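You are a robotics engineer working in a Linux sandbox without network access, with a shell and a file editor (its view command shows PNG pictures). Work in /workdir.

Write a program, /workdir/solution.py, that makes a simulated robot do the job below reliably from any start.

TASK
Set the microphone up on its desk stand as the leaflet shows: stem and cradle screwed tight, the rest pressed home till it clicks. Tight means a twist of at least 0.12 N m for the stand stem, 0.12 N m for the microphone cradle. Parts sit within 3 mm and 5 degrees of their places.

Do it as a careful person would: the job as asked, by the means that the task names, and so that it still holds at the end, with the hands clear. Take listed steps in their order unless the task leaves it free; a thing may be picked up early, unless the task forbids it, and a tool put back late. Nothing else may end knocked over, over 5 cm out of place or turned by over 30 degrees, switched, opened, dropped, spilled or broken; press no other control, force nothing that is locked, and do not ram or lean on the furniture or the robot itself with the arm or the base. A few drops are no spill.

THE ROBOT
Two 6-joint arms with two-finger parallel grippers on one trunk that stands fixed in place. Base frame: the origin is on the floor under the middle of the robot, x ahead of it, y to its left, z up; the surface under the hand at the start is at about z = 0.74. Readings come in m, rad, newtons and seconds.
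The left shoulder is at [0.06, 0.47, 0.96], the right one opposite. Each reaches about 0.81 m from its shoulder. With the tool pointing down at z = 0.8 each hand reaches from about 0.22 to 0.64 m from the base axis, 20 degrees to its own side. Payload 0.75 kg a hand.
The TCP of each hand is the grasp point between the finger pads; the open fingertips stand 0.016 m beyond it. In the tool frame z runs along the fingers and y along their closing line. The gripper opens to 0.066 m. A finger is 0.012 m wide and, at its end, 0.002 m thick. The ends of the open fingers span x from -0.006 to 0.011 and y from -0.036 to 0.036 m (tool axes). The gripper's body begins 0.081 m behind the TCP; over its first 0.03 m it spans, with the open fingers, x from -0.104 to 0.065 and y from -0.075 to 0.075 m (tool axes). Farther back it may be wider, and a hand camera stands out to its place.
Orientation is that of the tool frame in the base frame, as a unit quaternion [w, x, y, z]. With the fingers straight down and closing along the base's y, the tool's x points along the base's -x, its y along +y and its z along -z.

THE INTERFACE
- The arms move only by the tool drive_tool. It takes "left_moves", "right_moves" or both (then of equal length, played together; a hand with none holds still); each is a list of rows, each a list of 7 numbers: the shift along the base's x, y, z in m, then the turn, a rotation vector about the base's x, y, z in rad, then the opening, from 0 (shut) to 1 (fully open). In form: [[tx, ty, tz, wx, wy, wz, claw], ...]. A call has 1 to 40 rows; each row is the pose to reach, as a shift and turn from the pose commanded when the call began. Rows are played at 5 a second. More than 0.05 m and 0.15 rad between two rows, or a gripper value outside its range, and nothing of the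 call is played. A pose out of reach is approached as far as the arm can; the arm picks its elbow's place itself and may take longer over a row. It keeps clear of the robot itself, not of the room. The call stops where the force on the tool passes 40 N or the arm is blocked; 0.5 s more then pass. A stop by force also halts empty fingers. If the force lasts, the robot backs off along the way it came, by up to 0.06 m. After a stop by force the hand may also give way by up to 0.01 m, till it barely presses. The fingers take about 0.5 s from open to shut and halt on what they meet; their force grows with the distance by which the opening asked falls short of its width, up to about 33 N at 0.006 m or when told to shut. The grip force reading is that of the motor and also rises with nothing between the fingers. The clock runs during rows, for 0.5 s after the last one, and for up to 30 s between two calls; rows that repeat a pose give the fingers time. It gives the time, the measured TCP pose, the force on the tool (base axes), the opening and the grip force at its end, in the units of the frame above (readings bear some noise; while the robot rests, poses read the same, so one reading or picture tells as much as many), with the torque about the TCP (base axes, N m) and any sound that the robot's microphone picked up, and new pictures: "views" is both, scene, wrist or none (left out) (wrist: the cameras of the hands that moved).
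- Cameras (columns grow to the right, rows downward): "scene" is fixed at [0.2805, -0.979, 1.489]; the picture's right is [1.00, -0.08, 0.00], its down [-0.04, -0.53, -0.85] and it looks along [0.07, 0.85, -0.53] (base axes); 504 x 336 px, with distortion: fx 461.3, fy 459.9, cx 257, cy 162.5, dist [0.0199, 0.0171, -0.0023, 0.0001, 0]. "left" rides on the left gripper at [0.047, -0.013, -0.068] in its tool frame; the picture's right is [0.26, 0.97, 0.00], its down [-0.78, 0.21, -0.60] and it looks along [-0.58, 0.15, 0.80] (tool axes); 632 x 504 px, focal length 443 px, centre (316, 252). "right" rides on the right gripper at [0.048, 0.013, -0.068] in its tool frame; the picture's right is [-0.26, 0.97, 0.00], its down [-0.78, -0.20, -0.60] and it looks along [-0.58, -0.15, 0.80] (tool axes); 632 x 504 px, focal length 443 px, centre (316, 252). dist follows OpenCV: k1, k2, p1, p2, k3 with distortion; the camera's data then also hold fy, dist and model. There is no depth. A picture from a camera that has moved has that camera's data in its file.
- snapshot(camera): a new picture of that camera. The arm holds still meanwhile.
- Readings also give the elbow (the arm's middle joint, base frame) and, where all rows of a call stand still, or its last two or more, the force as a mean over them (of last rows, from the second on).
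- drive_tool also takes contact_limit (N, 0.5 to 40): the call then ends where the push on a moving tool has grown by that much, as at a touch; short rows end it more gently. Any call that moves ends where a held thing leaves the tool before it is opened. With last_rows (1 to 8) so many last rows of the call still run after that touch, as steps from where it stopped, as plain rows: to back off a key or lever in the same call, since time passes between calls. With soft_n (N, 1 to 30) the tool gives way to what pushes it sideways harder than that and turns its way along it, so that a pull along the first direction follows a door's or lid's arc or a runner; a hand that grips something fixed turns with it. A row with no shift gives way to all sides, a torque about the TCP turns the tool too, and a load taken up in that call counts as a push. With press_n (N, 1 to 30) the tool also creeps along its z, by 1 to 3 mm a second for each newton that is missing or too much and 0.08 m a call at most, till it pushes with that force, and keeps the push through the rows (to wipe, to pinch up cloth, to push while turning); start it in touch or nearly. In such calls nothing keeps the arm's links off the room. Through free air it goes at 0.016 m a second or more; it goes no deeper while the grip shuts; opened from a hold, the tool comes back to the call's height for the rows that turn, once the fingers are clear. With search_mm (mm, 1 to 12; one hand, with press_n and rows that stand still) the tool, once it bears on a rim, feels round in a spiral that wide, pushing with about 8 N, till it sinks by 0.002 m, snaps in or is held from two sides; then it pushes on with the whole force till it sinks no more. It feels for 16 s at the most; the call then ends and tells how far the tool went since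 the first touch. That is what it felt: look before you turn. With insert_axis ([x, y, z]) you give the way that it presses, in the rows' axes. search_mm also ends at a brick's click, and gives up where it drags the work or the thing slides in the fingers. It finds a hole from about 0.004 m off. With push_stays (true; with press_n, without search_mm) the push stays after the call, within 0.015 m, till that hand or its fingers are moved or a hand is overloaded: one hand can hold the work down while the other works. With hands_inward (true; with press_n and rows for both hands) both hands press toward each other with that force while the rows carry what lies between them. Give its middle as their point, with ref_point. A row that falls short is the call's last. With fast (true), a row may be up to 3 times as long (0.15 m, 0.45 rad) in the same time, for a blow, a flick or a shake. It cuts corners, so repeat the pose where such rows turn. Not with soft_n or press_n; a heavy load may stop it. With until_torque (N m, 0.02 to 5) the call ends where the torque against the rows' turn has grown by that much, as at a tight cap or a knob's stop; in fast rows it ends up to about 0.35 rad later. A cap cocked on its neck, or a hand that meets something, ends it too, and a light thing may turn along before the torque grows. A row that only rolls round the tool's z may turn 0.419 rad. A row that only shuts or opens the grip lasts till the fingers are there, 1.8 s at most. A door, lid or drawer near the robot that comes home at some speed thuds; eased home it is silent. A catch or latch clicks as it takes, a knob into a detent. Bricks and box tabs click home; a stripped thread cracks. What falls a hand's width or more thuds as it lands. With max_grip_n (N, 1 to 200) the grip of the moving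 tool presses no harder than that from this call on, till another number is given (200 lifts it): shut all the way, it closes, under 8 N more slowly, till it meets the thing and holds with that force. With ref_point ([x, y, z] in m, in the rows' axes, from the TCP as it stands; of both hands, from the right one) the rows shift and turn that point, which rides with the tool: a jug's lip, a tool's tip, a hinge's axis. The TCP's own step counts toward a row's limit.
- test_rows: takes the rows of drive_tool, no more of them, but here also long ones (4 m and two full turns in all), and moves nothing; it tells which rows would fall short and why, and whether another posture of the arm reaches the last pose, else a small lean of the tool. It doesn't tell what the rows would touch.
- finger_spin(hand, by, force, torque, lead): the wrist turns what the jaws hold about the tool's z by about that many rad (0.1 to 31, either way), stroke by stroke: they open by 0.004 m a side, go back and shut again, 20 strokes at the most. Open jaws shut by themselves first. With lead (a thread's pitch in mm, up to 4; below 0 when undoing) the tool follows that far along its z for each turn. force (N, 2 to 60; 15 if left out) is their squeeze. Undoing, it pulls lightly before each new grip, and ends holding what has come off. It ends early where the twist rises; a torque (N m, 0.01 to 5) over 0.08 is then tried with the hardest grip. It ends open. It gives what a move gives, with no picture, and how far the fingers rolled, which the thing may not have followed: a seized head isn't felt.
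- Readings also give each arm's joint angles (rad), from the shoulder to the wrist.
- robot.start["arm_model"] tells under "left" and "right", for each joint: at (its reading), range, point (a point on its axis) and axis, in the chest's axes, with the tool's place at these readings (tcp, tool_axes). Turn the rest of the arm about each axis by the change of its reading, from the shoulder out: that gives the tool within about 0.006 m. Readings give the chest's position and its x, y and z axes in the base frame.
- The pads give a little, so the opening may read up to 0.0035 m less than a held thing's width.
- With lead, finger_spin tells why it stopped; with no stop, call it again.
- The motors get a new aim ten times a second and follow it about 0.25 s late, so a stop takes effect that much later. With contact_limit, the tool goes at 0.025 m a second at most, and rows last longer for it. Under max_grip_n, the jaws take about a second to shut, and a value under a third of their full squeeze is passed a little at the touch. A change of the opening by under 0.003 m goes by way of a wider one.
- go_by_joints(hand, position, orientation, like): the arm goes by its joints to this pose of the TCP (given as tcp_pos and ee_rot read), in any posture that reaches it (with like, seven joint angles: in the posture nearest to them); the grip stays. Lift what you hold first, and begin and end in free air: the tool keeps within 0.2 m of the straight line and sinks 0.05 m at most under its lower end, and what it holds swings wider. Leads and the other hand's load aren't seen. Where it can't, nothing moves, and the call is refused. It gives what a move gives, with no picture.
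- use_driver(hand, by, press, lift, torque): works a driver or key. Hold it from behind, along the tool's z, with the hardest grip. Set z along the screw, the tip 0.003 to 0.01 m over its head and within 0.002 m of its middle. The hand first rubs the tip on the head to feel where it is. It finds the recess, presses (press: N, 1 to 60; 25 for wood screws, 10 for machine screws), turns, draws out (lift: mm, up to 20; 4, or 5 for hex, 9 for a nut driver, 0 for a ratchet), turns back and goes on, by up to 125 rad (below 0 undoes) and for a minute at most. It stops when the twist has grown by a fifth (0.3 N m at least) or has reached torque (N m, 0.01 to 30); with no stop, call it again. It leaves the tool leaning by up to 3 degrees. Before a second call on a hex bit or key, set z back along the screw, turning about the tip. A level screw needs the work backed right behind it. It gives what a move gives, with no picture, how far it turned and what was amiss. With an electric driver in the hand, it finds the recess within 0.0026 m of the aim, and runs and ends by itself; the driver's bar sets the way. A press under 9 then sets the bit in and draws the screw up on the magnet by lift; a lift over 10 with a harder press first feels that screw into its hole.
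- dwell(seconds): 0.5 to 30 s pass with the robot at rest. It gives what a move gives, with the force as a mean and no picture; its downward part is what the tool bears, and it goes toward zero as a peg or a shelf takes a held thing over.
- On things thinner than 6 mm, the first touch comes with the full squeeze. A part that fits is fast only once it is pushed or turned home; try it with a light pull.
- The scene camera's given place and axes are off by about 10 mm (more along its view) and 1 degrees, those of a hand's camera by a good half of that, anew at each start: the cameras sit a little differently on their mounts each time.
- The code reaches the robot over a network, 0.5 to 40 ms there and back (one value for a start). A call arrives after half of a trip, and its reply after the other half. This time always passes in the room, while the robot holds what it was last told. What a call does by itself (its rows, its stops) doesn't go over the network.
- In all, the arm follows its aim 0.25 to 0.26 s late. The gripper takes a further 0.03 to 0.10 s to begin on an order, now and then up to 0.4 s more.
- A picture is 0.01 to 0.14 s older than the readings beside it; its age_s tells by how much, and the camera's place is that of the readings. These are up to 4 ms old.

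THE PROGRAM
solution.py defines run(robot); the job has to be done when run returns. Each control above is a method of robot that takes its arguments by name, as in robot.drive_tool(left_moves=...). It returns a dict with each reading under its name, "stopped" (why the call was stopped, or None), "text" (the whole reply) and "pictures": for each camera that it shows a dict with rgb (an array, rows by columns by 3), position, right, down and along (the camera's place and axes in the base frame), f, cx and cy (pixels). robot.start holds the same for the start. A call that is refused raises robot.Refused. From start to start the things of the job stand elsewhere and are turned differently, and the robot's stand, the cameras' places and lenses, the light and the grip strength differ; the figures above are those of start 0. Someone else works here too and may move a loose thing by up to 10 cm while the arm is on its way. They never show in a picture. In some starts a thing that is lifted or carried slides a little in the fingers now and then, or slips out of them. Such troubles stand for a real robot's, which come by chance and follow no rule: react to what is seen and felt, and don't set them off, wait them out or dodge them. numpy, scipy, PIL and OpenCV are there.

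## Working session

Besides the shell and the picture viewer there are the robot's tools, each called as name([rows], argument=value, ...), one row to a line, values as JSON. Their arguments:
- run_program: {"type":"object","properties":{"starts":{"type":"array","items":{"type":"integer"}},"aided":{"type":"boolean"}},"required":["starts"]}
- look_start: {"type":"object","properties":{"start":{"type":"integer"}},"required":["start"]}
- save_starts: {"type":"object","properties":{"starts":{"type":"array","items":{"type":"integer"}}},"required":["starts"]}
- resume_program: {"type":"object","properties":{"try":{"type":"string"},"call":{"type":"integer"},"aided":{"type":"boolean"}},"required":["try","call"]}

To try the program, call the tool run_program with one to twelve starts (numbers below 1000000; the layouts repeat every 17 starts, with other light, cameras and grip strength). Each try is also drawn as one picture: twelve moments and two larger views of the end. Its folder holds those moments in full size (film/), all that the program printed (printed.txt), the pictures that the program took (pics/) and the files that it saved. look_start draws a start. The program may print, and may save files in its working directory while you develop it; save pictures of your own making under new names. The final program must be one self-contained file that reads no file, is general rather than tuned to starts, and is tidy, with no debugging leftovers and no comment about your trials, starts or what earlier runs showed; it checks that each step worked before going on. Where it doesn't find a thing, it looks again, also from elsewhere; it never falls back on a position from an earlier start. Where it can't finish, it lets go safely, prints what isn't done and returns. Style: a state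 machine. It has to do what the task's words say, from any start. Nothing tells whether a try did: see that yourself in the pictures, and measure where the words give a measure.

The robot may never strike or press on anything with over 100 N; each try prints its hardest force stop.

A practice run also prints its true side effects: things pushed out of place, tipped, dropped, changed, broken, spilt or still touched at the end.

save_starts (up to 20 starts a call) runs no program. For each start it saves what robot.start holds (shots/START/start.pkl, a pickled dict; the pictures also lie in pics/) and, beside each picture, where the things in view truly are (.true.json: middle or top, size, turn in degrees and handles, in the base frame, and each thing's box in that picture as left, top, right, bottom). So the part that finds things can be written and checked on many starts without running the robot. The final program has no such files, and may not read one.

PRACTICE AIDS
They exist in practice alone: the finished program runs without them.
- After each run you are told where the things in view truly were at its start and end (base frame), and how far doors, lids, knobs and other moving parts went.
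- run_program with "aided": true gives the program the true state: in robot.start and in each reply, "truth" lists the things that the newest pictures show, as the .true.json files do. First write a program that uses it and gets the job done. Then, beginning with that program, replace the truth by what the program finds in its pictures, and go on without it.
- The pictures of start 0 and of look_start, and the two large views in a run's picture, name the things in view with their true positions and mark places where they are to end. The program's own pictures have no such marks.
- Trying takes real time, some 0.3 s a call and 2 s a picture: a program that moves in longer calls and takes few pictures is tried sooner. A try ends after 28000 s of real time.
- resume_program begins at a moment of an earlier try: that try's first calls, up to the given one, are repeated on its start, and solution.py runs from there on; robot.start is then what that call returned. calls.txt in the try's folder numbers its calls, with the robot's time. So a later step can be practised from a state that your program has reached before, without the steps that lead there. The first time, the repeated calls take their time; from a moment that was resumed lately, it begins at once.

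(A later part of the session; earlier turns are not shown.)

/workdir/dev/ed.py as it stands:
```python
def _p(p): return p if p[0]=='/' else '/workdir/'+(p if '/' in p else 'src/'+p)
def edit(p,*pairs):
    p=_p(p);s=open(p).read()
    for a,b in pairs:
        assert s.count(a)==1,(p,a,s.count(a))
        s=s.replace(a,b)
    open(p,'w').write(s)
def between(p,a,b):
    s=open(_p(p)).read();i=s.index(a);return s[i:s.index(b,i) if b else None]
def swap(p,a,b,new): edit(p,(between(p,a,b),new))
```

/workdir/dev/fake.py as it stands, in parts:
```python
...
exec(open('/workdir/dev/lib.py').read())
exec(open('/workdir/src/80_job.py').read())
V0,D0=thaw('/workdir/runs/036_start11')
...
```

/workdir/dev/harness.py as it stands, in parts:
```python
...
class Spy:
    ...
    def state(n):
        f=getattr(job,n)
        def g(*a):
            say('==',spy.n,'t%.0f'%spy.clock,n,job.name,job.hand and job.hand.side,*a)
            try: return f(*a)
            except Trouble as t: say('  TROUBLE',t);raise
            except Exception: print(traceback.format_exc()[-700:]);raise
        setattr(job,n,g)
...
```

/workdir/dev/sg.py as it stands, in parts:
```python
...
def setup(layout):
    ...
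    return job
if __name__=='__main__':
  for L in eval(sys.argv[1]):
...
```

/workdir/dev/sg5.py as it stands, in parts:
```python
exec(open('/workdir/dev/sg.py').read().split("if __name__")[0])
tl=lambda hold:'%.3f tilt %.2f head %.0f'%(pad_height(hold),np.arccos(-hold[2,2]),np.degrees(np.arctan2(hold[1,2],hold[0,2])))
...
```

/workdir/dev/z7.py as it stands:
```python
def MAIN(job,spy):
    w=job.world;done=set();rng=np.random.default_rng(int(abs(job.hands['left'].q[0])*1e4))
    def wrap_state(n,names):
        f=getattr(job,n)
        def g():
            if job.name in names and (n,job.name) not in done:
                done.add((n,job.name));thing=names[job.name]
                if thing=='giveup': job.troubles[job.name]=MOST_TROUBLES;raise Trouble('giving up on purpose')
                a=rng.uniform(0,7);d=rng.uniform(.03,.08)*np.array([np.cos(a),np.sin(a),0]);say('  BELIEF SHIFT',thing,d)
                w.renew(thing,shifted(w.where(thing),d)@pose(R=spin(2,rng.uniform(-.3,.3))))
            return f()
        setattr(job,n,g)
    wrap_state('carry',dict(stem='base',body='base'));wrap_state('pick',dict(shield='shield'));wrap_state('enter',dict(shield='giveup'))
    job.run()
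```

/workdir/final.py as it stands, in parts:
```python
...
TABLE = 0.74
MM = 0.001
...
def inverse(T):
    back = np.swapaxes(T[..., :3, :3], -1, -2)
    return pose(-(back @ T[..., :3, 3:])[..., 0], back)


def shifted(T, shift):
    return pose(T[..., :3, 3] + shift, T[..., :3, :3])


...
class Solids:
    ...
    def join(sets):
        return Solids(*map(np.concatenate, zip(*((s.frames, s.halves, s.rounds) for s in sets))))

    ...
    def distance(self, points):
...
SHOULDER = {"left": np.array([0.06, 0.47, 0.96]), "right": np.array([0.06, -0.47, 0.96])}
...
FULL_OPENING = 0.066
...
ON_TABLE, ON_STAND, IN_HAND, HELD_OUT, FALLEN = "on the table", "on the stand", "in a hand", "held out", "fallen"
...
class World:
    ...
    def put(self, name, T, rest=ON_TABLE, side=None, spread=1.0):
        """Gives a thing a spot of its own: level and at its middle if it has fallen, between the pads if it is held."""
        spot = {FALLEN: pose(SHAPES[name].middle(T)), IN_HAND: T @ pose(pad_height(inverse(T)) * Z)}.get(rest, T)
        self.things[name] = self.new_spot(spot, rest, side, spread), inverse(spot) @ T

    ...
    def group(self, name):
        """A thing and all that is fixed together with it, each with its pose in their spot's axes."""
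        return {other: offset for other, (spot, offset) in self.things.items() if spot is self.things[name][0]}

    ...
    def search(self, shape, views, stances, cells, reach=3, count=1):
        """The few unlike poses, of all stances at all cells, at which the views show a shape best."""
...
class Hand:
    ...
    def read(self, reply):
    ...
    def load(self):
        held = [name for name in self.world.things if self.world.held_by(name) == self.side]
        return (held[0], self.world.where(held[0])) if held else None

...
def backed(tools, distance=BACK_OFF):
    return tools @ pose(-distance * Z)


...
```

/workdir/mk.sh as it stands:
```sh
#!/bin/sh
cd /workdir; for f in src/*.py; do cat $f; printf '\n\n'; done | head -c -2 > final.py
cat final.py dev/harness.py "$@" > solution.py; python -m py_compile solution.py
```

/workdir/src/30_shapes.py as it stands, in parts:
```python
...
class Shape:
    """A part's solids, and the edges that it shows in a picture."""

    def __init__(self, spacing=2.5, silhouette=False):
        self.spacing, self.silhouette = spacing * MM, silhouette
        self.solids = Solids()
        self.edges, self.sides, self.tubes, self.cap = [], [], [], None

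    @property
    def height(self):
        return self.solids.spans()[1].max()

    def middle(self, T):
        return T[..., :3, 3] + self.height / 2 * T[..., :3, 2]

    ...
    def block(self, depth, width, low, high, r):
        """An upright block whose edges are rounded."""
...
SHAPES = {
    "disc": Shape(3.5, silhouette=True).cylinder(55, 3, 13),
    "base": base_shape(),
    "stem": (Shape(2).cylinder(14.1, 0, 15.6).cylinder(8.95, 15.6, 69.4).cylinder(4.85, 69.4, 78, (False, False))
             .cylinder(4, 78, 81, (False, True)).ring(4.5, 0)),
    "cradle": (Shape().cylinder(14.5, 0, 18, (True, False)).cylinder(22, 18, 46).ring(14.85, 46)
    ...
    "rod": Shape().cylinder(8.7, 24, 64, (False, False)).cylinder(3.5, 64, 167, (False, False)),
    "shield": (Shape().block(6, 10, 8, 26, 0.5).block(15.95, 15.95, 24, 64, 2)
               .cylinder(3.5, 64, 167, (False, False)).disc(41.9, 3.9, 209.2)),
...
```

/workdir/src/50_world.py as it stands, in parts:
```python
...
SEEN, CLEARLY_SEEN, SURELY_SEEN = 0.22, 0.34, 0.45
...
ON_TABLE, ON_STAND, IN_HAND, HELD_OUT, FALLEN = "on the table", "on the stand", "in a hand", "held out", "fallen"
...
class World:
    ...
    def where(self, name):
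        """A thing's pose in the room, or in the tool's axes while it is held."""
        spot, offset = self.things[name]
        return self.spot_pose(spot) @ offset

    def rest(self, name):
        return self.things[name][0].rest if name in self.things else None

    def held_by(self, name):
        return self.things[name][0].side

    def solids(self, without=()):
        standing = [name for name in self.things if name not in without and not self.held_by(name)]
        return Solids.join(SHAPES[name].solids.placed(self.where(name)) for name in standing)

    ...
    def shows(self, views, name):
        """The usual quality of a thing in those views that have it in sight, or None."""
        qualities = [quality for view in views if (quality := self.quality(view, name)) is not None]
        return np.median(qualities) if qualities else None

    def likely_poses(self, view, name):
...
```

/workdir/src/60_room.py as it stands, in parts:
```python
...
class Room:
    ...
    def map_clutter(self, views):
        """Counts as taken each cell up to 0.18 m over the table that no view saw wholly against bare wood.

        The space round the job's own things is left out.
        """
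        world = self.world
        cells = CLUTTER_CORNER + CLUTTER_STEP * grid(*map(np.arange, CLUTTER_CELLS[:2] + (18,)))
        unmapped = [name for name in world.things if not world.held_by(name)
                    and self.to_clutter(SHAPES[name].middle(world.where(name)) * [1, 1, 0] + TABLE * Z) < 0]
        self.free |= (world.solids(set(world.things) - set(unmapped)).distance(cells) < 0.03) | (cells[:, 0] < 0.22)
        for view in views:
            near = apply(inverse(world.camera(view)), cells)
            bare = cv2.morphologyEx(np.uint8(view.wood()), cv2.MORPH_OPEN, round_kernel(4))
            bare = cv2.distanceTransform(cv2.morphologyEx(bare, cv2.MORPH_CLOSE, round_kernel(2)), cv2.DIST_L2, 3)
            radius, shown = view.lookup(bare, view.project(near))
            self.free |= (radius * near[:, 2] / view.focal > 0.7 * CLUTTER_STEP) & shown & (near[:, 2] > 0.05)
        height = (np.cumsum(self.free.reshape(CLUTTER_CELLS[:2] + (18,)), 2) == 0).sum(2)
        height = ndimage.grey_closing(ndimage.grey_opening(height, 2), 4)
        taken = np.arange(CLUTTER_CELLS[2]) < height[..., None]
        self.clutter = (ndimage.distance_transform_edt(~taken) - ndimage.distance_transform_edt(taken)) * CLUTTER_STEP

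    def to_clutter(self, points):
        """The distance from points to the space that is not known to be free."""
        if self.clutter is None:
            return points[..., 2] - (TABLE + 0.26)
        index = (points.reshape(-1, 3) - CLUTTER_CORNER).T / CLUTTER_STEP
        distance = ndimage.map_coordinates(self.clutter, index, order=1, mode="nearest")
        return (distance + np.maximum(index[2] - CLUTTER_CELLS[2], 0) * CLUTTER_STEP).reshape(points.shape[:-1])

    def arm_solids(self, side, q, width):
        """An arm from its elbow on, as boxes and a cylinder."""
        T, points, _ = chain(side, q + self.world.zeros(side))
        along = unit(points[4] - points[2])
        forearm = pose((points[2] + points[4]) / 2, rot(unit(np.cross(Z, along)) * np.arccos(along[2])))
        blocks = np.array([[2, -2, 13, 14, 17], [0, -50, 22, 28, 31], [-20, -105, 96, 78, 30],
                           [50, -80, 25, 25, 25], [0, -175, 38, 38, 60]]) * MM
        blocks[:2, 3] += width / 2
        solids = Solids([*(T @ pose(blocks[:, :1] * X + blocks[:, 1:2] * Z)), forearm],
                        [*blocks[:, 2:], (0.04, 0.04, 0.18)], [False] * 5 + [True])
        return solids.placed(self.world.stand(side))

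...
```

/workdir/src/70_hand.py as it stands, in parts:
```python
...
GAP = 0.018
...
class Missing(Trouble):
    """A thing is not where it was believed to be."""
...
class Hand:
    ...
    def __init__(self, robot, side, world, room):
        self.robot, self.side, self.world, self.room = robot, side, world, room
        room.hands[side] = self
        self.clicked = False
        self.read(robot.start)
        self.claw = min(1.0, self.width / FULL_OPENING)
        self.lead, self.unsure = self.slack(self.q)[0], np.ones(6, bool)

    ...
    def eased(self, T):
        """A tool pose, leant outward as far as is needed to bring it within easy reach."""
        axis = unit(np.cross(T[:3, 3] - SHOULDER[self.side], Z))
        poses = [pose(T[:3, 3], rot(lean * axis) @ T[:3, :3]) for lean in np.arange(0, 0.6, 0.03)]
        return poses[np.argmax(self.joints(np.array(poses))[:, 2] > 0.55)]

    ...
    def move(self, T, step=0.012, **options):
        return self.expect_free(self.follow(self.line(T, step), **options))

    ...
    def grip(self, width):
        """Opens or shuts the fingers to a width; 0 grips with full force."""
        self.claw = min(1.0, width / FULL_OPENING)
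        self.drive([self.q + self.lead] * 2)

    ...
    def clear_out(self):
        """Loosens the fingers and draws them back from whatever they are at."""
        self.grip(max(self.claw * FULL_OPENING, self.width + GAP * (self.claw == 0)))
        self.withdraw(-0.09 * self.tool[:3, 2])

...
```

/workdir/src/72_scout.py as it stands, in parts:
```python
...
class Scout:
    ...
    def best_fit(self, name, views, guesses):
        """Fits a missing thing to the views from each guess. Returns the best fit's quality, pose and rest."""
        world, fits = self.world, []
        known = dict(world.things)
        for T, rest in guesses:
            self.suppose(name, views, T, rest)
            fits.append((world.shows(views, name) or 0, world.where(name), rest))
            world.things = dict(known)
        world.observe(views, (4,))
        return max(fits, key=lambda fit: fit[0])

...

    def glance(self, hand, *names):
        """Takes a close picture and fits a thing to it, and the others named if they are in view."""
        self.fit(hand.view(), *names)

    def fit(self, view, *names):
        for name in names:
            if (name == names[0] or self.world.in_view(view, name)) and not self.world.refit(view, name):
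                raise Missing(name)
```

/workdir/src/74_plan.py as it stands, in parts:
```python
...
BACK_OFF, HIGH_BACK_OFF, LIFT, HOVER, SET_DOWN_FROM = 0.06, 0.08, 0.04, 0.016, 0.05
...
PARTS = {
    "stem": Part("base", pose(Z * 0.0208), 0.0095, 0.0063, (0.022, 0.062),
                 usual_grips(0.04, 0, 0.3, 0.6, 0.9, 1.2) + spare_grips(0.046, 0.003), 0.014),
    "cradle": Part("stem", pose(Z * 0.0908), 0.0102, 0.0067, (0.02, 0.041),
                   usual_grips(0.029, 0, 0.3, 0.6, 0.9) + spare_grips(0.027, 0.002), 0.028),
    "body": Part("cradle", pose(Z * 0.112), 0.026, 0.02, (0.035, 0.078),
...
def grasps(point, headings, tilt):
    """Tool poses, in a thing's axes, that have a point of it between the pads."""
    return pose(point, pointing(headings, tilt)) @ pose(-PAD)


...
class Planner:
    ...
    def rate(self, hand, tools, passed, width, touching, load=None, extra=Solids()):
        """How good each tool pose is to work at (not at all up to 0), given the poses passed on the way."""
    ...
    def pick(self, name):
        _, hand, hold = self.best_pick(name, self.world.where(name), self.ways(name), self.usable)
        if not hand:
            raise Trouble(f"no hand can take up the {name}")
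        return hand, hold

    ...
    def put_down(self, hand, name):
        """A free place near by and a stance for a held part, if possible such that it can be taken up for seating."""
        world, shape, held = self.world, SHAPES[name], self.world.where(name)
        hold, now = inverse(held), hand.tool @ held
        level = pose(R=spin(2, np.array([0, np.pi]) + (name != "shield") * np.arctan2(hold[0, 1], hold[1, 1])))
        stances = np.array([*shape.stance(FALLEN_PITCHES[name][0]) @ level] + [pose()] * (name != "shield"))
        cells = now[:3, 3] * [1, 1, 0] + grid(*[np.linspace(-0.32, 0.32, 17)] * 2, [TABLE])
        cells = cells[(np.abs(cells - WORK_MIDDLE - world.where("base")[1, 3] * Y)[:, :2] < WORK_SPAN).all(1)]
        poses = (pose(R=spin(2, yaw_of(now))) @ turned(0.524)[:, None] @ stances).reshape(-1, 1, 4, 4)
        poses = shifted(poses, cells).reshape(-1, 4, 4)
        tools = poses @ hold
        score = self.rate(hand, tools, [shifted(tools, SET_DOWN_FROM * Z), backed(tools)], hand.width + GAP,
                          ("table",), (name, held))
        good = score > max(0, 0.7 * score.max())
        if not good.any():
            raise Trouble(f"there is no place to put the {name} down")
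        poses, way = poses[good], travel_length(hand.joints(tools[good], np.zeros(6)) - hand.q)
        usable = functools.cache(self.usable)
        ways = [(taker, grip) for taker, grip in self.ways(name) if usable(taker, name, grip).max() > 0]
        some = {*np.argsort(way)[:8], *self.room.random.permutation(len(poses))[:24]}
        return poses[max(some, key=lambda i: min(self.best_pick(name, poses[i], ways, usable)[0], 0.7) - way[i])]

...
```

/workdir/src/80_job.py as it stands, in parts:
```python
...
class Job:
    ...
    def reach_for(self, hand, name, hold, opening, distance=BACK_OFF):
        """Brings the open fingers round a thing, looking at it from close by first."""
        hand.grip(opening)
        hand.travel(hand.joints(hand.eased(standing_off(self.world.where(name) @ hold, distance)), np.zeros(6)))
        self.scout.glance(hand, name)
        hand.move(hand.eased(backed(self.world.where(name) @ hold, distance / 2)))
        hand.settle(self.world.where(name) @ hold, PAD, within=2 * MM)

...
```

View /workdir/runs/049_start8/film.png

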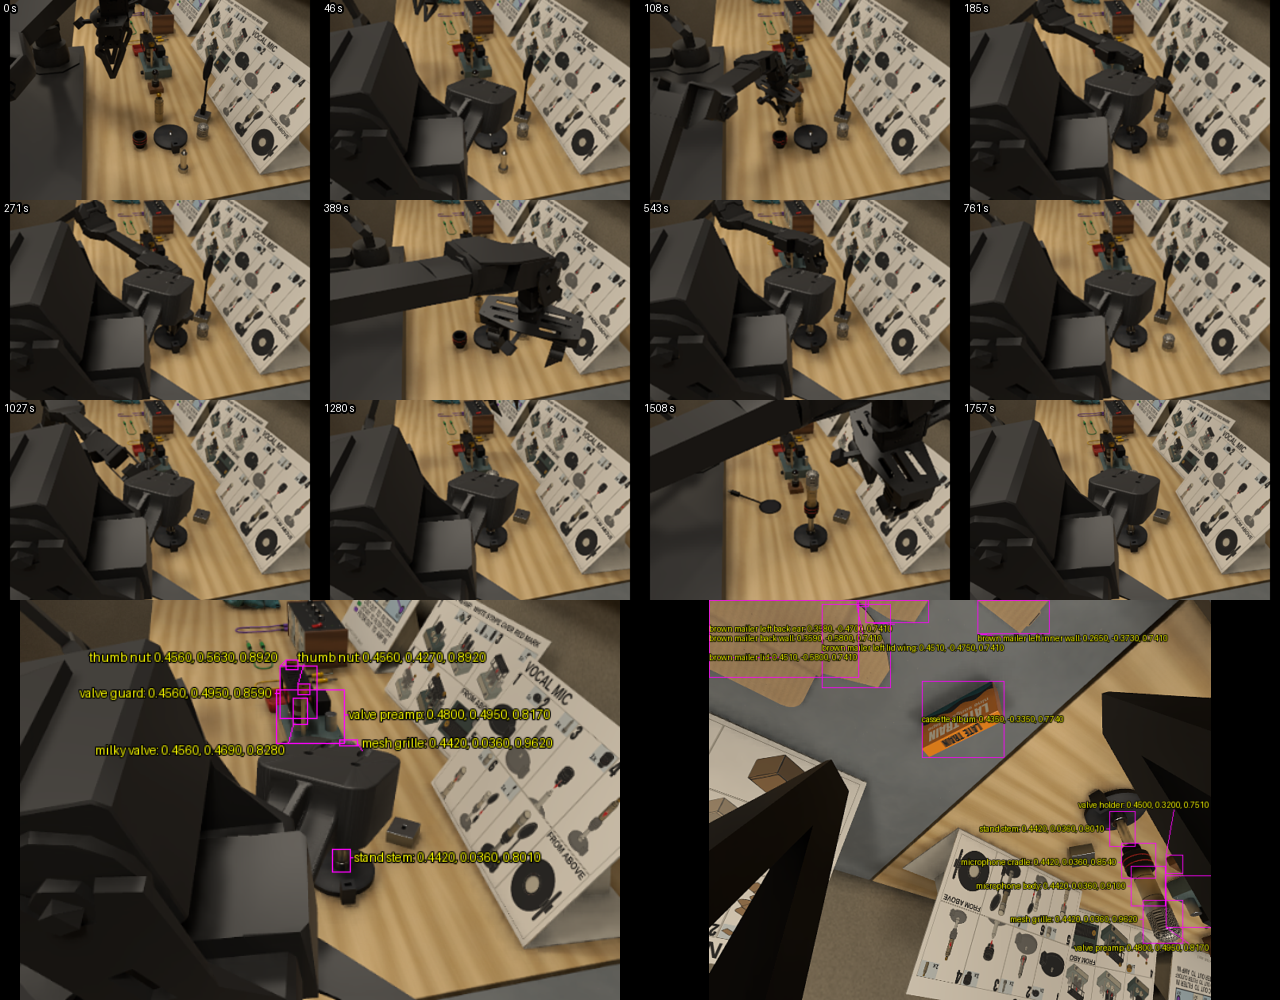

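```bash
cd /workdir && export OMP_NUM_THREADS=1 OPENBLAS_NUM_THREADS=1; python - <<'E'
import pickle,cv2,numpy as np
d=pickle.load(open('runs/049_start8/state.pkl','rb'));V=d['views']
ims=[]
for k in (86,87,88,89,90,91,93,95,96):
    im=cv2.imread('runs/049_start8/ov/%03d.jpg'%k) if k<88 else np.ascontiguousarray((255*(V[k]['rgb'][::-1,::-1,::-1]/255.)**.7).astype(np.uint8))
    cv2.putText(im,'%d %s'%(k,V[k]['side']),(5,30),0,1,(0,255,0),2);ims.append(cv2.resize(im,None,fx=.7,fy=.7,interpolation=cv2.INTER_AREA))
cv2.imwrite('/tmp/m.png',np.vstack([np.hstack(ims[i:i+3]) for i in (0,3,6)]))
E
```

```text
(no output)
```

View /tmp/m.png

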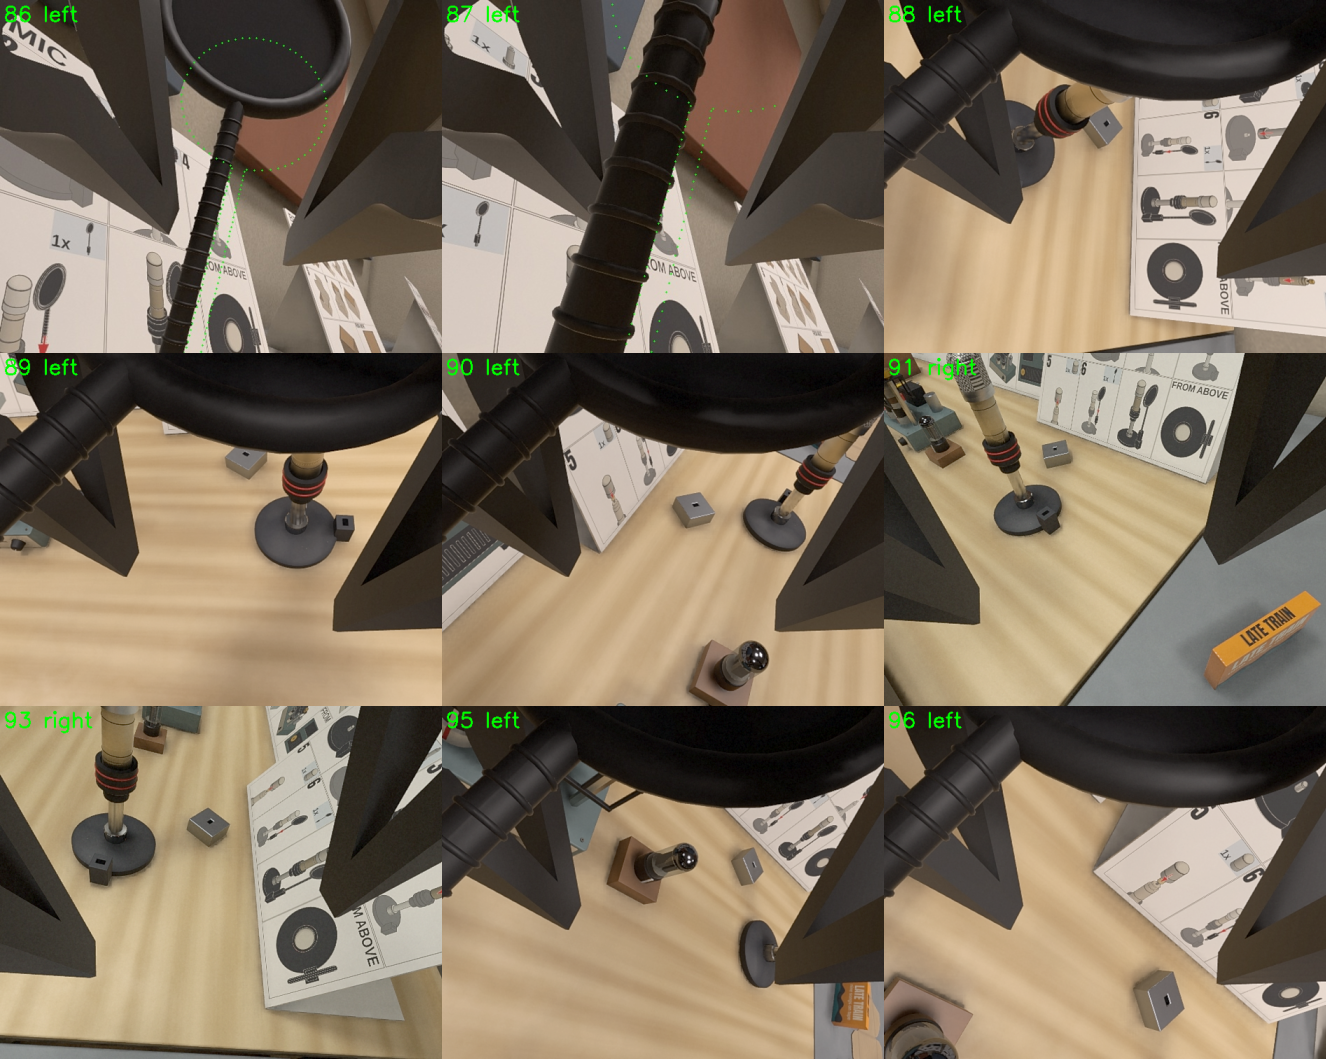

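```bash
cd /workdir && cat > dev/q1.py <<'E'
import re,glob,sys,collections
D=collections.defaultdict(list)
for f in sorted(glob.glob('/workdir/runs/04[3-9]*/log.txt')+glob.glob('/workdir/runs/0[5-9]*/log.txt')):
    for b in open(f).read().split('\n== '):
        L=b.split('\n');h=L[0].split()
        if len(h)<4: continue
        k=0
        for l in L[1:]:
            if re.match(r'  v\d+',l):
                for j,m in enumerate(re.finditer(r'(\w+) q([\d.]+)/(\d+)',l)):
                    kk=k if h[2] in('pick','hand_over','carry') or k==0 else 1
                    D[h[2],h[3],kk,m.group(1)].append((float(m.group(2)),f.split('/')[-2][1:].replace('start','')+':'+l.split()[0][1:]+('!' if 'TROUBLE' in b else '')))
                k+=1
for k in sorted(D):
    v=sorted(D[k])
    if len(v)>8: print(*k,'n',len(v),'med',v[len(v)//2][0],'low',*['%.2f(%s)'%x for x in v[:3]])
E
python dev/q1.py
```

```text
carry body 0 base n 50 med 0.47 low 0.41(44_38:59) 0.41(45_43:59) 0.43(46_52:60)
carry body 0 body n 50 med 0.46 low 0.34(45_45:61) 0.35(43_31:59) 0.36(45_44:62)
carry body 1 body n 50 med 0.48 low 0.37(45_47:66) 0.39(43_23:87) 0.39(43_30:72)
carry cradle 0 base n 50 med 0.53 low 0.44(43_31:40) 0.45(45_47:46) 0.47(45_44:43)
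carry cradle 0 cradle n 50 med 0.43 low 0.30(43_23:67) 0.33(44_32:43) 0.33(45_42:49)
carry cradle 1 base n 39 med 0.58 low 0.50(47_64:41) 0.50(48_68:41) 0.52(44_38:41)
carry cradle 1 cradle n 50 med 0.45 low 0.33(43_23:68) 0.33(45_42:50) 0.33(45_47:47)
carry grille 0 base n 51 med 0.49 low 0.42(45_48:72) 0.43(44_34:68) 0.43(44_38:68)
carry grille 0 grille n 51 med 0.45 low 0.34(45_48:72) 0.35(46_54:69) 0.37(43_31:68)
carry grille 1 grille n 51 med 0.47 low 0.32(43_31:69) 0.32(45_48:73) 0.37(46_54:70)
carry shield 0 base n 53 med 0.42 low 0.28(44_37:87) 0.33(45_47:98) 0.34(44_36:81)
carry shield 0 shield n 46 med 0.54 low 0.37(47_64:81) 0.38(44_34:105) 0.42(45_47:133)
carry shield 1 base n 52 med 0.39 low 0.24(45_47:134) 0.25(45_42:92) 0.27(45_47:116)
carry shield 1 shield n 53 med 0.49 low 0.34(47_64:82) 0.37(45_47:99) 0.38(45_45:80)
carry stem 0 base n 52 med 0.63 low 0.49(45_44:21) 0.51(44_32:24) 0.52(45_48:21)
carry stem 0 stem n 52 med 0.44 low 0.30(45_45:21) 0.35(44_41:24) 0.36(43_27:73)
carry stem 1 base n 43 med 0.72 low 0.60(44_34:22) 0.64(48_72:22) 0.65(43_23:22)
carry stem 1 stem n 52 med 0.45 low 0.35(45_45:22) 0.36(43_27:74) 0.37(43_27:48)
check body 0 base n 50 med 0.56 low 0.46(45_45:65) 0.47(44_32:66) 0.47(44_39:67)
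check body 0 body n 24 med 0.52 low 0.41(45_45:65) 0.42(44_39:67) 0.44(44_38:63)
check body 1 body n 26 med 0.5 low 0.45(46_50:80) 0.45(47_64:63) 0.45(47_67:68)
check cradle 0 base n 51 med 0.58 low 0.45(45_48:54) 0.49(45_44:57) 0.50(44_39:58)
check cradle 0 cradle n 25 med 0.46 low 0.25(45_45:56) 0.38(45_47:60) 0.40(44_37:60)
check cradle 1 cradle n 26 med 0.5 low 0.34(47_62:56) 0.35(48_65:62) 0.36(49_0:58)
check grille 0 base n 50 med 0.53 low 0.42(43_31:72) 0.42(45_48:76) 0.43(45_44:75)
check grille 0 grille n 24 med 0.54 low 0.45(43_31:72) 0.46(44_37:78) 0.47(43_28:82)
check grille 1 grille n 26 med 0.53 low 0.44(47_58:75) 0.46(46_54:73) 0.46(47_63:72)
check shield 0 base n 47 med 0.51 low 0.44(44_36:86) 0.44(45_45:83) 0.47(43_31:85)
check shield 0 shield n 24 med 0.68 low 0.44(45_42:99) 0.45(44_32:88) 0.45(44_38:85)
check shield 1 shield n 23 med 0.67 low 0.42(46_50:102) 0.56(47_62:83) 0.56(48_72:87)
check stem 0 base n 51 med 0.66 low 0.50(43_31:35) 0.52(45_45:37) 0.54(44_38:35)
check stem 0 stem n 24 med 0.49 low 0.38(43_31:35) 0.38(45_44:38) 0.39(44_38:35)
check stem 1 stem n 27 med 0.51 low 0.44(47_60:35) 0.46(47_64:35) 0.46(49_0:39)
draw_base_near stem 0 base n 10 med 0.53 low 0.40(44_41:18) 0.46(44_33:18) 0.47(44_40:18)
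draw_base_near stem 1 base n 20 med 0.46 low 0.37(45_49:19) 0.38(44_32:19) 0.38(44_41:20)
enter body 0 body n 50 med 0.48 low 0.37(45_47:67) 0.39(43_23:88) 0.39(43_30:73)
enter body 1 body n 50 med 0.49 low 0.32(45_47:68) 0.37(43_30:74) 0.39(45_45:64)
enter cradle 0 base n 39 med 0.56 low 0.47(47_67:46) 0.49(47_64:42) 0.49(48_68:42)
enter cradle 0 cradle n 50 med 0.43 low 0.32(45_42:51) 0.33(43_23:69) 0.33(45_47:48)
enter cradle 1 base n 43 med 0.58 low 0.50(47_67:47) 0.52(46_51:43) 0.52(49_0:47)
enter cradle 1 cradle n 54 med 0.44 low 0.32(43_23:70) 0.32(45_42:53) 0.33(43_31:43)
enter grille 0 base n 10 med 0.43 low 0.38(45_47:82) 0.39(44_35:70) 0.41(48_66:74)
enter grille 0 grille n 50 med 0.46 low 0.30(43_31:70) 0.31(45_48:74) 0.37(48_72:72)
enter grille 1 base n 27 med 0.5 low 0.28(43_31:71) 0.36(46_54:72) 0.37(45_48:75)
enter grille 1 grille n 50 med 0.47 low 0.34(45_48:75) 0.35(43_31:71) 0.37(46_54:72)
enter shield 0 base n 51 med 0.36 low 0.25(45_42:93) 0.25(45_47:117!) 0.26(45_47:135)
enter shield 0 shield n 51 med 0.47 low 0.37(46_55:83) 0.37(47_64:83) 0.39(45_47:100)
enter shield 1 base n 171 med 0.35 low 0.23(45_47:121!) 0.23(45_47:127!) 0.23(45_47:128!)
enter shield 1 shield n 171 med 0.46 low 0.34(47_63:86) 0.35(46_51:84) 0.36(47_60:88!)
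enter stem 0 base n 39 med 0.73 low 0.64(46_55:23) 0.65(43_31:23) 0.65(48_72:23)
enter stem 0 stem n 52 med 0.45 low 0.36(43_27:23!) 0.36(45_45:23) 0.37(43_27:75)
enter stem 1 base n 43 med 0.71 low 0.61(46_55:24) 0.63(48_72:24) 0.63(48_72:26)
enter stem 1 stem n 99 med 0.41 low 0.32(43_27:24!) 0.35(43_27:34!) 0.37(43_27:25!)
hand_over shield 0 shield n 39 med 0.73 low 0.61(46_54:78) 0.63(44_33:81) 0.63(48_72:79)
hand_over shield 1 shield n 39 med 0.57 low 0.39(47_64:78) 0.43(45_47:90) 0.44(46_50:95)
hand_over shield 2 shield n 39 med 0.52 low 0.35(46_50:96) 0.36(48_68:79) 0.39(44_41:83)
hand_over shield 3 shield n 39 med 0.52 low 0.38(47_64:80) 0.39(46_53:80) 0.41(48_68:80)
pick body 0 body n 51 med 0.52 low 0.44(48_65:64) 0.45(47_64:56) 0.45(47_67:61)
pick body 1 body n 51 med 0.49 low 0.38(43_23:84) 0.41(45_48:61) 0.42(44_40:61)
pick body 2 body n 51 med 0.47 low 0.34(45_45:60) 0.37(43_23:85) 0.37(45_42:68)
pick cradle 0 cradle n 50 med 0.51 low 0.46(43_31:37) 0.46(48_72:39) 0.47(44_38:37)
pick cradle 1 cradle n 50 med 0.46 low 0.33(43_29:38) 0.35(45_47:44) 0.37(43_30:50)
pick cradle 2 cradle n 50 med 0.44 low 0.33(43_29:39) 0.33(45_48:39) 0.34(45_44:42)
pick grille 0 grille n 51 med 0.51 low 0.40(44_35:65) 0.42(44_33:69) 0.42(45_42:75)
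pick grille 1 grille n 51 med 0.45 low 0.34(43_31:66) 0.36(45_48:70) 0.38(46_55:66)
pick grille 2 grille n 51 med 0.48 low 0.36(45_42:77) 0.37(47_59:67) 0.38(47_67:72)
pick shield 0 shield n 55 med 0.7 low 0.25(49_8:86!) 0.27(49_8:106!) 0.41(49_8:151!)
pick shield 1 shield n 55 med 0.69 low 0.28(49_8:87!) 0.32(49_8:107!) 0.36(49_8:152!)
pick shield 2 shield n 49 med 0.73 low 0.58(43_27:128) 0.59(45_45:78) 0.62(47_60:80)
pick stem 0 stem n 53 med 0.45 low 0.37(45_45:18) 0.37(45_48:18) 0.38(43_31:18)
pick stem 1 stem n 53 med 0.38 low 0.29(44_33:22) 0.29(45_47:19) 0.30(45_45:19)
pick stem 2 stem n 53 med 0.42 low 0.30(45_45:20) 0.31(45_48:20) 0.31(47_61:20)
screw cradle 0 cradle n 51 med 0.43 low 0.39(47_64:44) 0.40(46_50:60) 0.40(47_67:48)
screw cradle 1 base n 458 med 0.58 low 0.47(47_67:53) 0.49(43_31:46) 0.49(47_67:52)
screw cradle 1 cradle n 458 med 0.46 low 0.24(43_23:77) 0.38(45_48:51) 0.39(45_48:50)
screw stem 0 stem n 56 med 0.47 low 0.38(47_67:28) 0.39(45_48:25) 0.40(45_42:25!)
screw stem 1 base n 364 med 0.68 low 0.54(46_50:39) 0.54(47_60:29) 0.54(47_60:32)
screw stem 1 stem n 477 med 0.41 low 0.28(47_64:28) 0.29(45_44:29) 0.30(49_0:37)
```

```bash
cd /workdir && python - <<'E'
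import re,glob,collections
S=collections.defaultdict(list)
for f in sorted(glob.glob('/workdir/runs/04[0-9]*/log.txt')):
    B=open(f).read().split('\n== ')
    for i,b in enumerate(B):
        L=b.split('\n');h=L[0].split()
        if 'survey' in L[0]:
            for m in re.finditer(r'shows (\w+) \d+ ([\d.]+)',b): S[m.group(1)].append(float(m.group(2)))
        if len(h)>3 and h[2]=='find' and '049_start8' not in f:
            ms=re.findall(r'shows (\w+) (\d+) ([\d.]+) \[([^\]]*)\] ([\d.]+)',b)
            nxt=B[i+1] if i+1<len(B) else ''
            q=re.search(r'q([\d.]+)/',nxt)
            print(f.split('/')[-2],' '.join('%s:%s@%d'%(m[0][:2],m[2],float(m[4])) for m in ms[-9:]),'| next',nxt.split()[2:3],q and q.group(1),'TROUBLE' in nxt)
for k,v in S.items(): v=sorted(v);print(k,v[:5],v[len(v)//2])
E
```

```text
041_start12 st:0.51@96 st:0.32@92 st:0.23@97 st:0.38@95 | next ['pick'] 0.30 True
041_start2 st:0.44@0 st:0.21@95 st:0.23@108 st:0.34@0 | next ['pick'] 0.38 False
041_start2 cr:0.28@90 cr:0.2@88 cr:0.24@57 cr:0.23@91 cr:0.46@63 cr:0.2@160 cr:0.21@159 | next ['recover'] None False
041_start2 cr:0.2@0 cr:0.25@90 cr:0.21@91 cr:0.22@175 cr:0.28@92 cr:0.21@68 cr:0.21@90 cr:0.25@67 cr:0.25@166 | next ['recover'] None False
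041_start2  | next ['recover'] None False
041_start9 st:0.46@0 st:0.22@92 | next ['pick'] 0.45 False
041_start9 cr:0.47@0 cr:0.28@168 | next ['pick'] 0.52 False
041_start9 bo:0.41@89 bo:0.41@89 bo:0.21@91 bo:0.44@90 bo:0.25@90 bo:0.24@89 bo:0.44@90 | next ['pick'] 0.45 False
041_start9 gr:0.62@0 gr:0.31@88 gr:0.44@97 gr:0.26@87 gr:0.29@90 gr:0.3@94 gr:0.39@178 gr:0.22@136 gr:0.42@178 | next ['pick'] 0.48 False
041_start9 gr:0.22@172 gr:0.21@0 gr:0.42@90 gr:0.37@91 gr:0.42@90 gr:0.24@89 gr:0.25@172 gr:0.23@169 gr:0.23@170 | next ['pick'] 0.28 False
042_start23 st:0.27@94 st:0.51@111 st:0.22@97 st:0.24@0 st:0.3@97 st:0.24@97 st:0.27@93 st:0.23@94 st:0.58@112 | next ['pick'] 0.57 False
042_start23 gr:0.56@0 gr:0.29@91 gr:0.25@91 gr:0.21@89 gr:0.26@90 gr:0.44@178 gr:0.44@178 gr:0.44@178 | next ['pick'] 0.52 False
042_start23 sh:0.39@91 sh:0.42@90 sh:0.62@93 sh:0.55@90 sh:0.7@91 sh:0.7@91 sh:0.34@92 sh:0.7@91 sh:0.26@101 | next ['pick'] 0.68 False
042_start24 cr:0.52@0 cr:0.29@42 cr:0.27@42 cr:0.25@44 cr:0.23@168 cr:0.21@167 | next ['pick'] 0.52 False
042_start27 sh:0.75@91 sh:0.37@90 sh:0.27@0 sh:0.73@91 sh:0.74@91 sh:0.73@91 sh:0.73@91 sh:0.27@91 sh:0.33@90 | next ['pick'] None True
042_start27 sh:0.24@94 sh:0.71@91 sh:0.42@91 sh:0.7@91 sh:0.7@91 sh:0.7@91 sh:0.7@91 sh:0.7@91 sh:0.29@91 | next ['pick'] None True
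042_start27 sh:0.5@90 sh:0.31@87 sh:0.33@81 sh:0.68@91 sh:0.68@91 sh:0.62@92 sh:0.67@91 sh:0.26@89 sh:0.38@100 | next ['pick'] None True
042_start27 sh:0.34@94 sh:0.76@91 sh:0.42@92 sh:0.66@91 sh:0.66@91 sh:0.37@91 sh:0.66@91 sh:0.66@91 sh:0.66@91 | next ['pick'] None True
042_start27 sh:0.32@91 sh:0.3@90 sh:0.37@90 sh:0.71@92 sh:0.71@92 sh:0.37@89 sh:0.71@92 sh:0.71@92 sh:0.29@91 | next ['pick'] None True
042_start27 sh:0.27@1 sh:0.72@91 sh:0.72@91 sh:0.32@91 sh:0.26@1 sh:0.74@91 sh:0.74@91 sh:0.74@91 sh:0.74@91 | next ['pick'] None True
042_start27 sh:0.34@89 sh:0.31@93 sh:0.35@90 sh:0.33@91 sh:0.73@91 sh:0.73@91 sh:0.73@91 sh:0.73@91 sh:0.73@91 | next ['pick'] None True
042_start27 sh:0.22@97 sh:0.24@94 sh:0.42@92 sh:0.62@91 sh:0.34@89 sh:0.62@91 sh:0.29@91 sh:0.62@91 sh:0.62@91 | next ['pick'] None True
042_start27 sh:0.32@91 sh:0.67@91 sh:0.36@92 sh:0.7@91 sh:0.4@92 sh:0.7@91 sh:0.69@91 sh:0.7@91 sh:0.33@91 | next ['pick'] None True
042_start27 sh:0.48@91 sh:0.2@98 sh:0.21@83 sh:0.34@90 sh:0.7@91 sh:0.7@91 sh:0.7@91 sh:0.7@91 sh:0.7@91 | next ['pick'] None True
042_start28 ba:0.57@0 | next ['enter'] 0.48 True
042_start28 ba:0.55@0 | next ['enter'] 0.49 True
043_start23 ba:0.53@0 st:0.51@0 st:0.2@93 | next ['screw'] 0.47 True
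043_start23 ba:0.53@0 st:0.35@2 st:0.49@0 | next ['screw'] 0.49 True
043_start23 ba:0.58@0 st:0.3@1 st:0.42@0 st:0.21@94 st:0.49@0 | next ['screw'] 0.49 False
043_start28 st:0.55@0 | next ['pick'] 0.42 False
043_start28 cr:0.59@0 cr:0.24@57 cr:0.2@59 cr:0.24@55 cr:0.23@55 cr:0.25@166 | next ['pick'] 0.52 False
043_start30 ba:0.52@0 st:0.44@0 st:0.24@94 st:0.47@0 | next ['screw'] 0.42 False
045_start42 ba:0.55@0 st:0.49@0 st:0.22@97 st:0.21@96 st:0.34@94 st:0.28@95 | next ['screw'] 0.49 False
045_start47 st:0.46@0 | next ['pick'] 0.43 False
045_start47 ba:0.49@0 | next ['carry'] 0.33 False
046_start50 st:0.22@0 st:0.48@96 st:0.32@96 st:0.22@95 st:0.22@96 st:0.39@95 st:0.39@95 st:0.38@95 | next ['pick'] 0.39 False
046_start50 cr:0.54@0 cr:0.25@65 cr:0.2@61 cr:0.26@165 cr:0.25@167 cr:0.25@167 cr:0.23@168 | next ['pick'] 0.54 False
047_start60 cr:0.5@0 cr:0.22@89 cr:0.24@34 cr:0.22@42 cr:0.23@42 cr:0.22@169 cr:0.23@173 | next ['pick'] 0.47 False
049_start0 ba:0.55@0 | next ['carry'] 0.69 False
049_start0 ba:0.52@0 | next ['carry'] 0.47 False
049_start0 gr:0.64@0 gr:0.25@90 gr:0.26@92 gr:0.3@94 gr:0.35@179 gr:0.29@130 gr:0.35@177 gr:0.23@132 | next ['pick'] 0.48 False
049_start0 sh:0.58@0 | next ['pick'] 0.68 False
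shield [0.56, 0.56, 0.57, 0.58, 0.59] 0.64
cradle [0.36, 0.39, 0.4, 0.41, 0.43] 0.5
grille [0.48, 0.49, 0.51, 0.52, 0.52] 0.57
body [0.41, 0.42, 0.42, 0.43, 0.44] 0.5
stem [0.44, 0.47, 0.47, 0.47, 0.47] 0.51
```

```bash
cd /workdir && export OMP_NUM_THREADS=1 OPENBLAS_NUM_THREADS=1; for r in 045_start42 043_start30; do grep -B6 -m1 TROUBLE runs/$r/log.txt | cut -c1-150; grep -A8 -m1 TROUBLE runs/$r/log.txt | tail -7| cut -c1-150; done; python - <<'E'
exec(open('/workdir/dev/ed.py').read())
edit('30_shapes.py',
('''    """A part's solids, and the edges that it shows in a picture."""

    def __init__(self, spacing=2.5, silhouette=False):
        self.spacing, self.silhouette = spacing * MM, silhouette
''','''    """A part's solids, and the edges that it shows in a picture. A plain outline has to fit so much better."""

    def __init__(self, spacing=2.5, silhouette=False, plain=1.0):
        self.spacing, self.silhouette, self.plain = spacing * MM, silhouette, plain
'''),
('''    "shield": (Shape().block(''','''    "shield": (Shape(plain=1.5).block('''))
edit('50_world.py',
('''        return np.median(qualities) if qualities else None
''','''        return np.median(qualities) / SHAPES[name].plain if qualities else None
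'''))
edit('70_hand.py',
('''        self.claw = min(1.0, self.width / FULL_OPENING)
''','''        self.claw, self.opened_to = min(1.0, self.width / FULL_OPENING), self.width
'''),
('''        self.claw = min(1.0, width / FULL_OPENING)
''','''        self.claw, self.opened_to = min(1.0, width / FULL_OPENING), width or self.opened_to
'''),
('''        self.grip(max(self.claw * FULL_OPENING, self.width + GAP * (self.claw == 0)))
''','''        self.grip(max(self.opened_to, self.width + GAP * (self.claw == 0)))
'''))
edit('72_scout.py',
('''            fits.append((world.shows(views, name) or 0, world.where(name), rest))
''','''            T = world.where(name)
            fits.append(((world.shows(views, name) or 0) - 0.08 * self.room.is_cluttered(name, T), T, rest))
'''),
('''    def glance(self, hand, *names):
        """Takes a close picture and fits a thing to it, and the others named if they are in view."""
        self.fit(hand.view(), *names)
''','''    def glance(self, hand, *names):
        """Takes a close picture and fits a thing to it, and the others named if they are in view."""
        view = hand.view()
        self.fit(view, *names)
        return view
'''))
edit('60_room.py',
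('''        unmapped = [name for name in world.things if not world.held_by(name)
                    and self.to_clutter(SHAPES[name].middle(world.where(name)) * [1, 1, 0] + TABLE * Z) < 0]
        self.free |= (world.solids(set(world.things) - set(unmapped)).distance(cells) < 0.03) | (cells[:, 0] < 0.22)
''','''        mapped = [name for name in world.things
                  if self.clutter is not None and not self.is_cluttered(name, world.where(name))]
        self.free |= (world.solids(mapped).distance(cells) < 0.03) | (cells[:, 0] < 0.22)
'''),
('''    def arm_solids(self''','''    def is_cluttered(self, name, T):
        """Whether a thing at T would be where the table was not seen bare."""
        return self.clutter is not None and self.to_clutter(np.r_[SHAPES[name].middle(T)[:2], TABLE]) < 0

    def arm_solids(self'''))
edit('80_job.py',
('''        self.scout.glance(hand, name)
        hand.move(hand.eased(backed(''','''        view = self.scout.glance(hand, name)
        least = CLEARLY_SEEN - 0.03 * (1 + self.troubles[self.name])
        if self.world.rest(name) == ON_TABLE and (self.world.shows([view], name) or 0) < least:
            raise Missing(name)
        hand.move(hand.eased(backed('''))
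E
./mk.sh; grep -n "def solids" -A4 src/50_world.py
```

```text
     grip w0.0273
     roll 2.90 q6 1.69 tw -0.034 Fz 8.8
  v29 c95 l stem q0.36/119 d[-0.9 -0.2  0.4][ 0.1 -0.1  0. ] base None off[-3.1 -0.7  2.9] l0.2
     grip w0.0270
     roll 2.90 q6 1.69 tw -0.004 Fz 6.7
  v30 c103 l stem q0.34/121 d[-0.3  1.7 -1.9][-0.1  0.1  0. ] base None off[-5.  -0.5  1. ] l0.2
  TROUBLE the stem is not where it was
== 107 t218 find stem right
  shows base 3 0.55 [0.438 0.029 0.74 ] 0.0
  shows stem 3 0.49 [0.437 0.029 0.763] 0.0
  shows stem 3 0.22 [0.537 0.026 0.756] 97.0
  shows stem 3 0.21 [ 0.441 -0.044  0.769] 96.0
  shows stem 3 0.34 [ 0.44  -0.031  0.756] 94.0
  shows stem 3 0.28 [0.438 0.032 0.768] 95.0
     grip w0.0272
     roll 2.90 q6 1.43 tw 0.070 Fz 9.2
  v28 c85 l stem q0.35/120 d[-0.1  0.2 -1. ][ 0.  -0.1  0. ] base None off[-3.2 -1.   4.3] l0.0
     grip w0.0269
     roll 2.90 q6 1.44 tw 0.039 Fz 5.7
  v29 c95 l stem q0.37/119 d[-0.6  0.6 -0.9][-0.1  0.1  0. ] base None off[-4.  -1.4  3.4] l0.1
  TROUBLE the stem is not where it was
== 99 t200 find stem right
  shows base 3 0.52 [0.44  0.025 0.74 ] 0.0
  shows stem 3 0.44 [0.44  0.026 0.764] 0.0
  shows stem 3 0.24 [ 0.441 -0.043  0.766] 94.0
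  shows stem 3 0.47 [0.44  0.026 0.764] 0.0
== 119 t244 screw stem right
  v39 c122 l stem q0.42/182 d[-1.1 -0.7  0.4][0.1 0.  0. ]
124:    def solids(self, without=()):
125-        standing = [name for name in self.things if name not in without and not self.held_by(name)]
126-        return Solids.join(SHAPES[name].solids.placed(self.where(name)) for name in standing)
127-
128-    def add(self, view):
```

```bash
cd /workdir && export OMP_NUM_THREADS=1 OPENBLAS_NUM_THREADS=1; python - <<'E'
exec(open('/workdir/dev/ed.py').read())
edit('74_plan.py',('''        tools = poses @ hold
        score = self.rate(hand, tools, [shifted(tools, SET_DOWN_FROM''','''        tools = shifted(poses, 0.004 * Z) @ hold
        score = self.rate(hand, tools, [shifted(tools, SET_DOWN_FROM'''))
edit('dev/z7.py',("wrap_state('carry',dict(stem='base',body='base'));wrap_state('pick',dict(shield='shield'));","wrap_state('pick',{n:n for n in PARTS});"),
("a=rng.uniform(0,7);d=rng.uniform(.03,.08)*np.array([np.cos(a),np.sin(a),0]);","h,hold=job.planner.pick(thing);t=(w.where(thing)@hold)[:3,2]+1e-3*(w.where(thing)[:3,3]-SHOULDER[h.side]);a=np.arctan2(t[1],t[0])+rng.uniform(-.15,.15)+np.pi*(rng.random()<.3);d=rng.uniform(.02,.06)*np.array([np.cos(a),np.sin(a),0]);"))
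E
./mk.sh dev/z7.py; cat > dev/sg6.py <<'E'
exec(open('/workdir/dev/sg.py').read().split("if __name__")[0])
for L in (0,8,15):
  for side,H,t,a in [("right",.044,1.08,180),("left",.128,1.25,0),("right",.078,1.25,90),("left",.128,1.25,35)]:
    job=setup(L);pl=job.planner;w=job.world;h=job.hands[side];hold=grasps(Z*H,np.radians(a),t);h.width=.016 if H<.06 else .007;w.put('shield',inverse(hold),IN_HAND,h.side)
    try: print(L,side,H,a,pl.put_down(h,'shield')[:3,3].round(3))
    except Trouble as e: print(L,side,H,a,e)
E
python dev/sg6.py
```

```text
0 right 0.044 180 [ 0.218 -0.189  0.749]
0 left 0.128 0 [ 0.278 -0.127  0.749]
0 right 0.078 90 there is no place to put the shield down
0 left 0.128 35 there is no place to put the shield down
8 right 0.044 180 [ 0.218 -0.189  0.749]
8 left 0.128 0 [ 0.318 -0.167  0.749]
8 right 0.078 90 there is no place to put the shield down
8 left 0.128 35 there is no place to put the shield down
15 right 0.044 180 [ 0.224 -0.196  0.749]
15 left 0.128 0 [ 0.318 -0.127  0.749]
15 right 0.078 90 there is no place to put the shield down
15 left 0.128 35 there is no place to put the shield down
```

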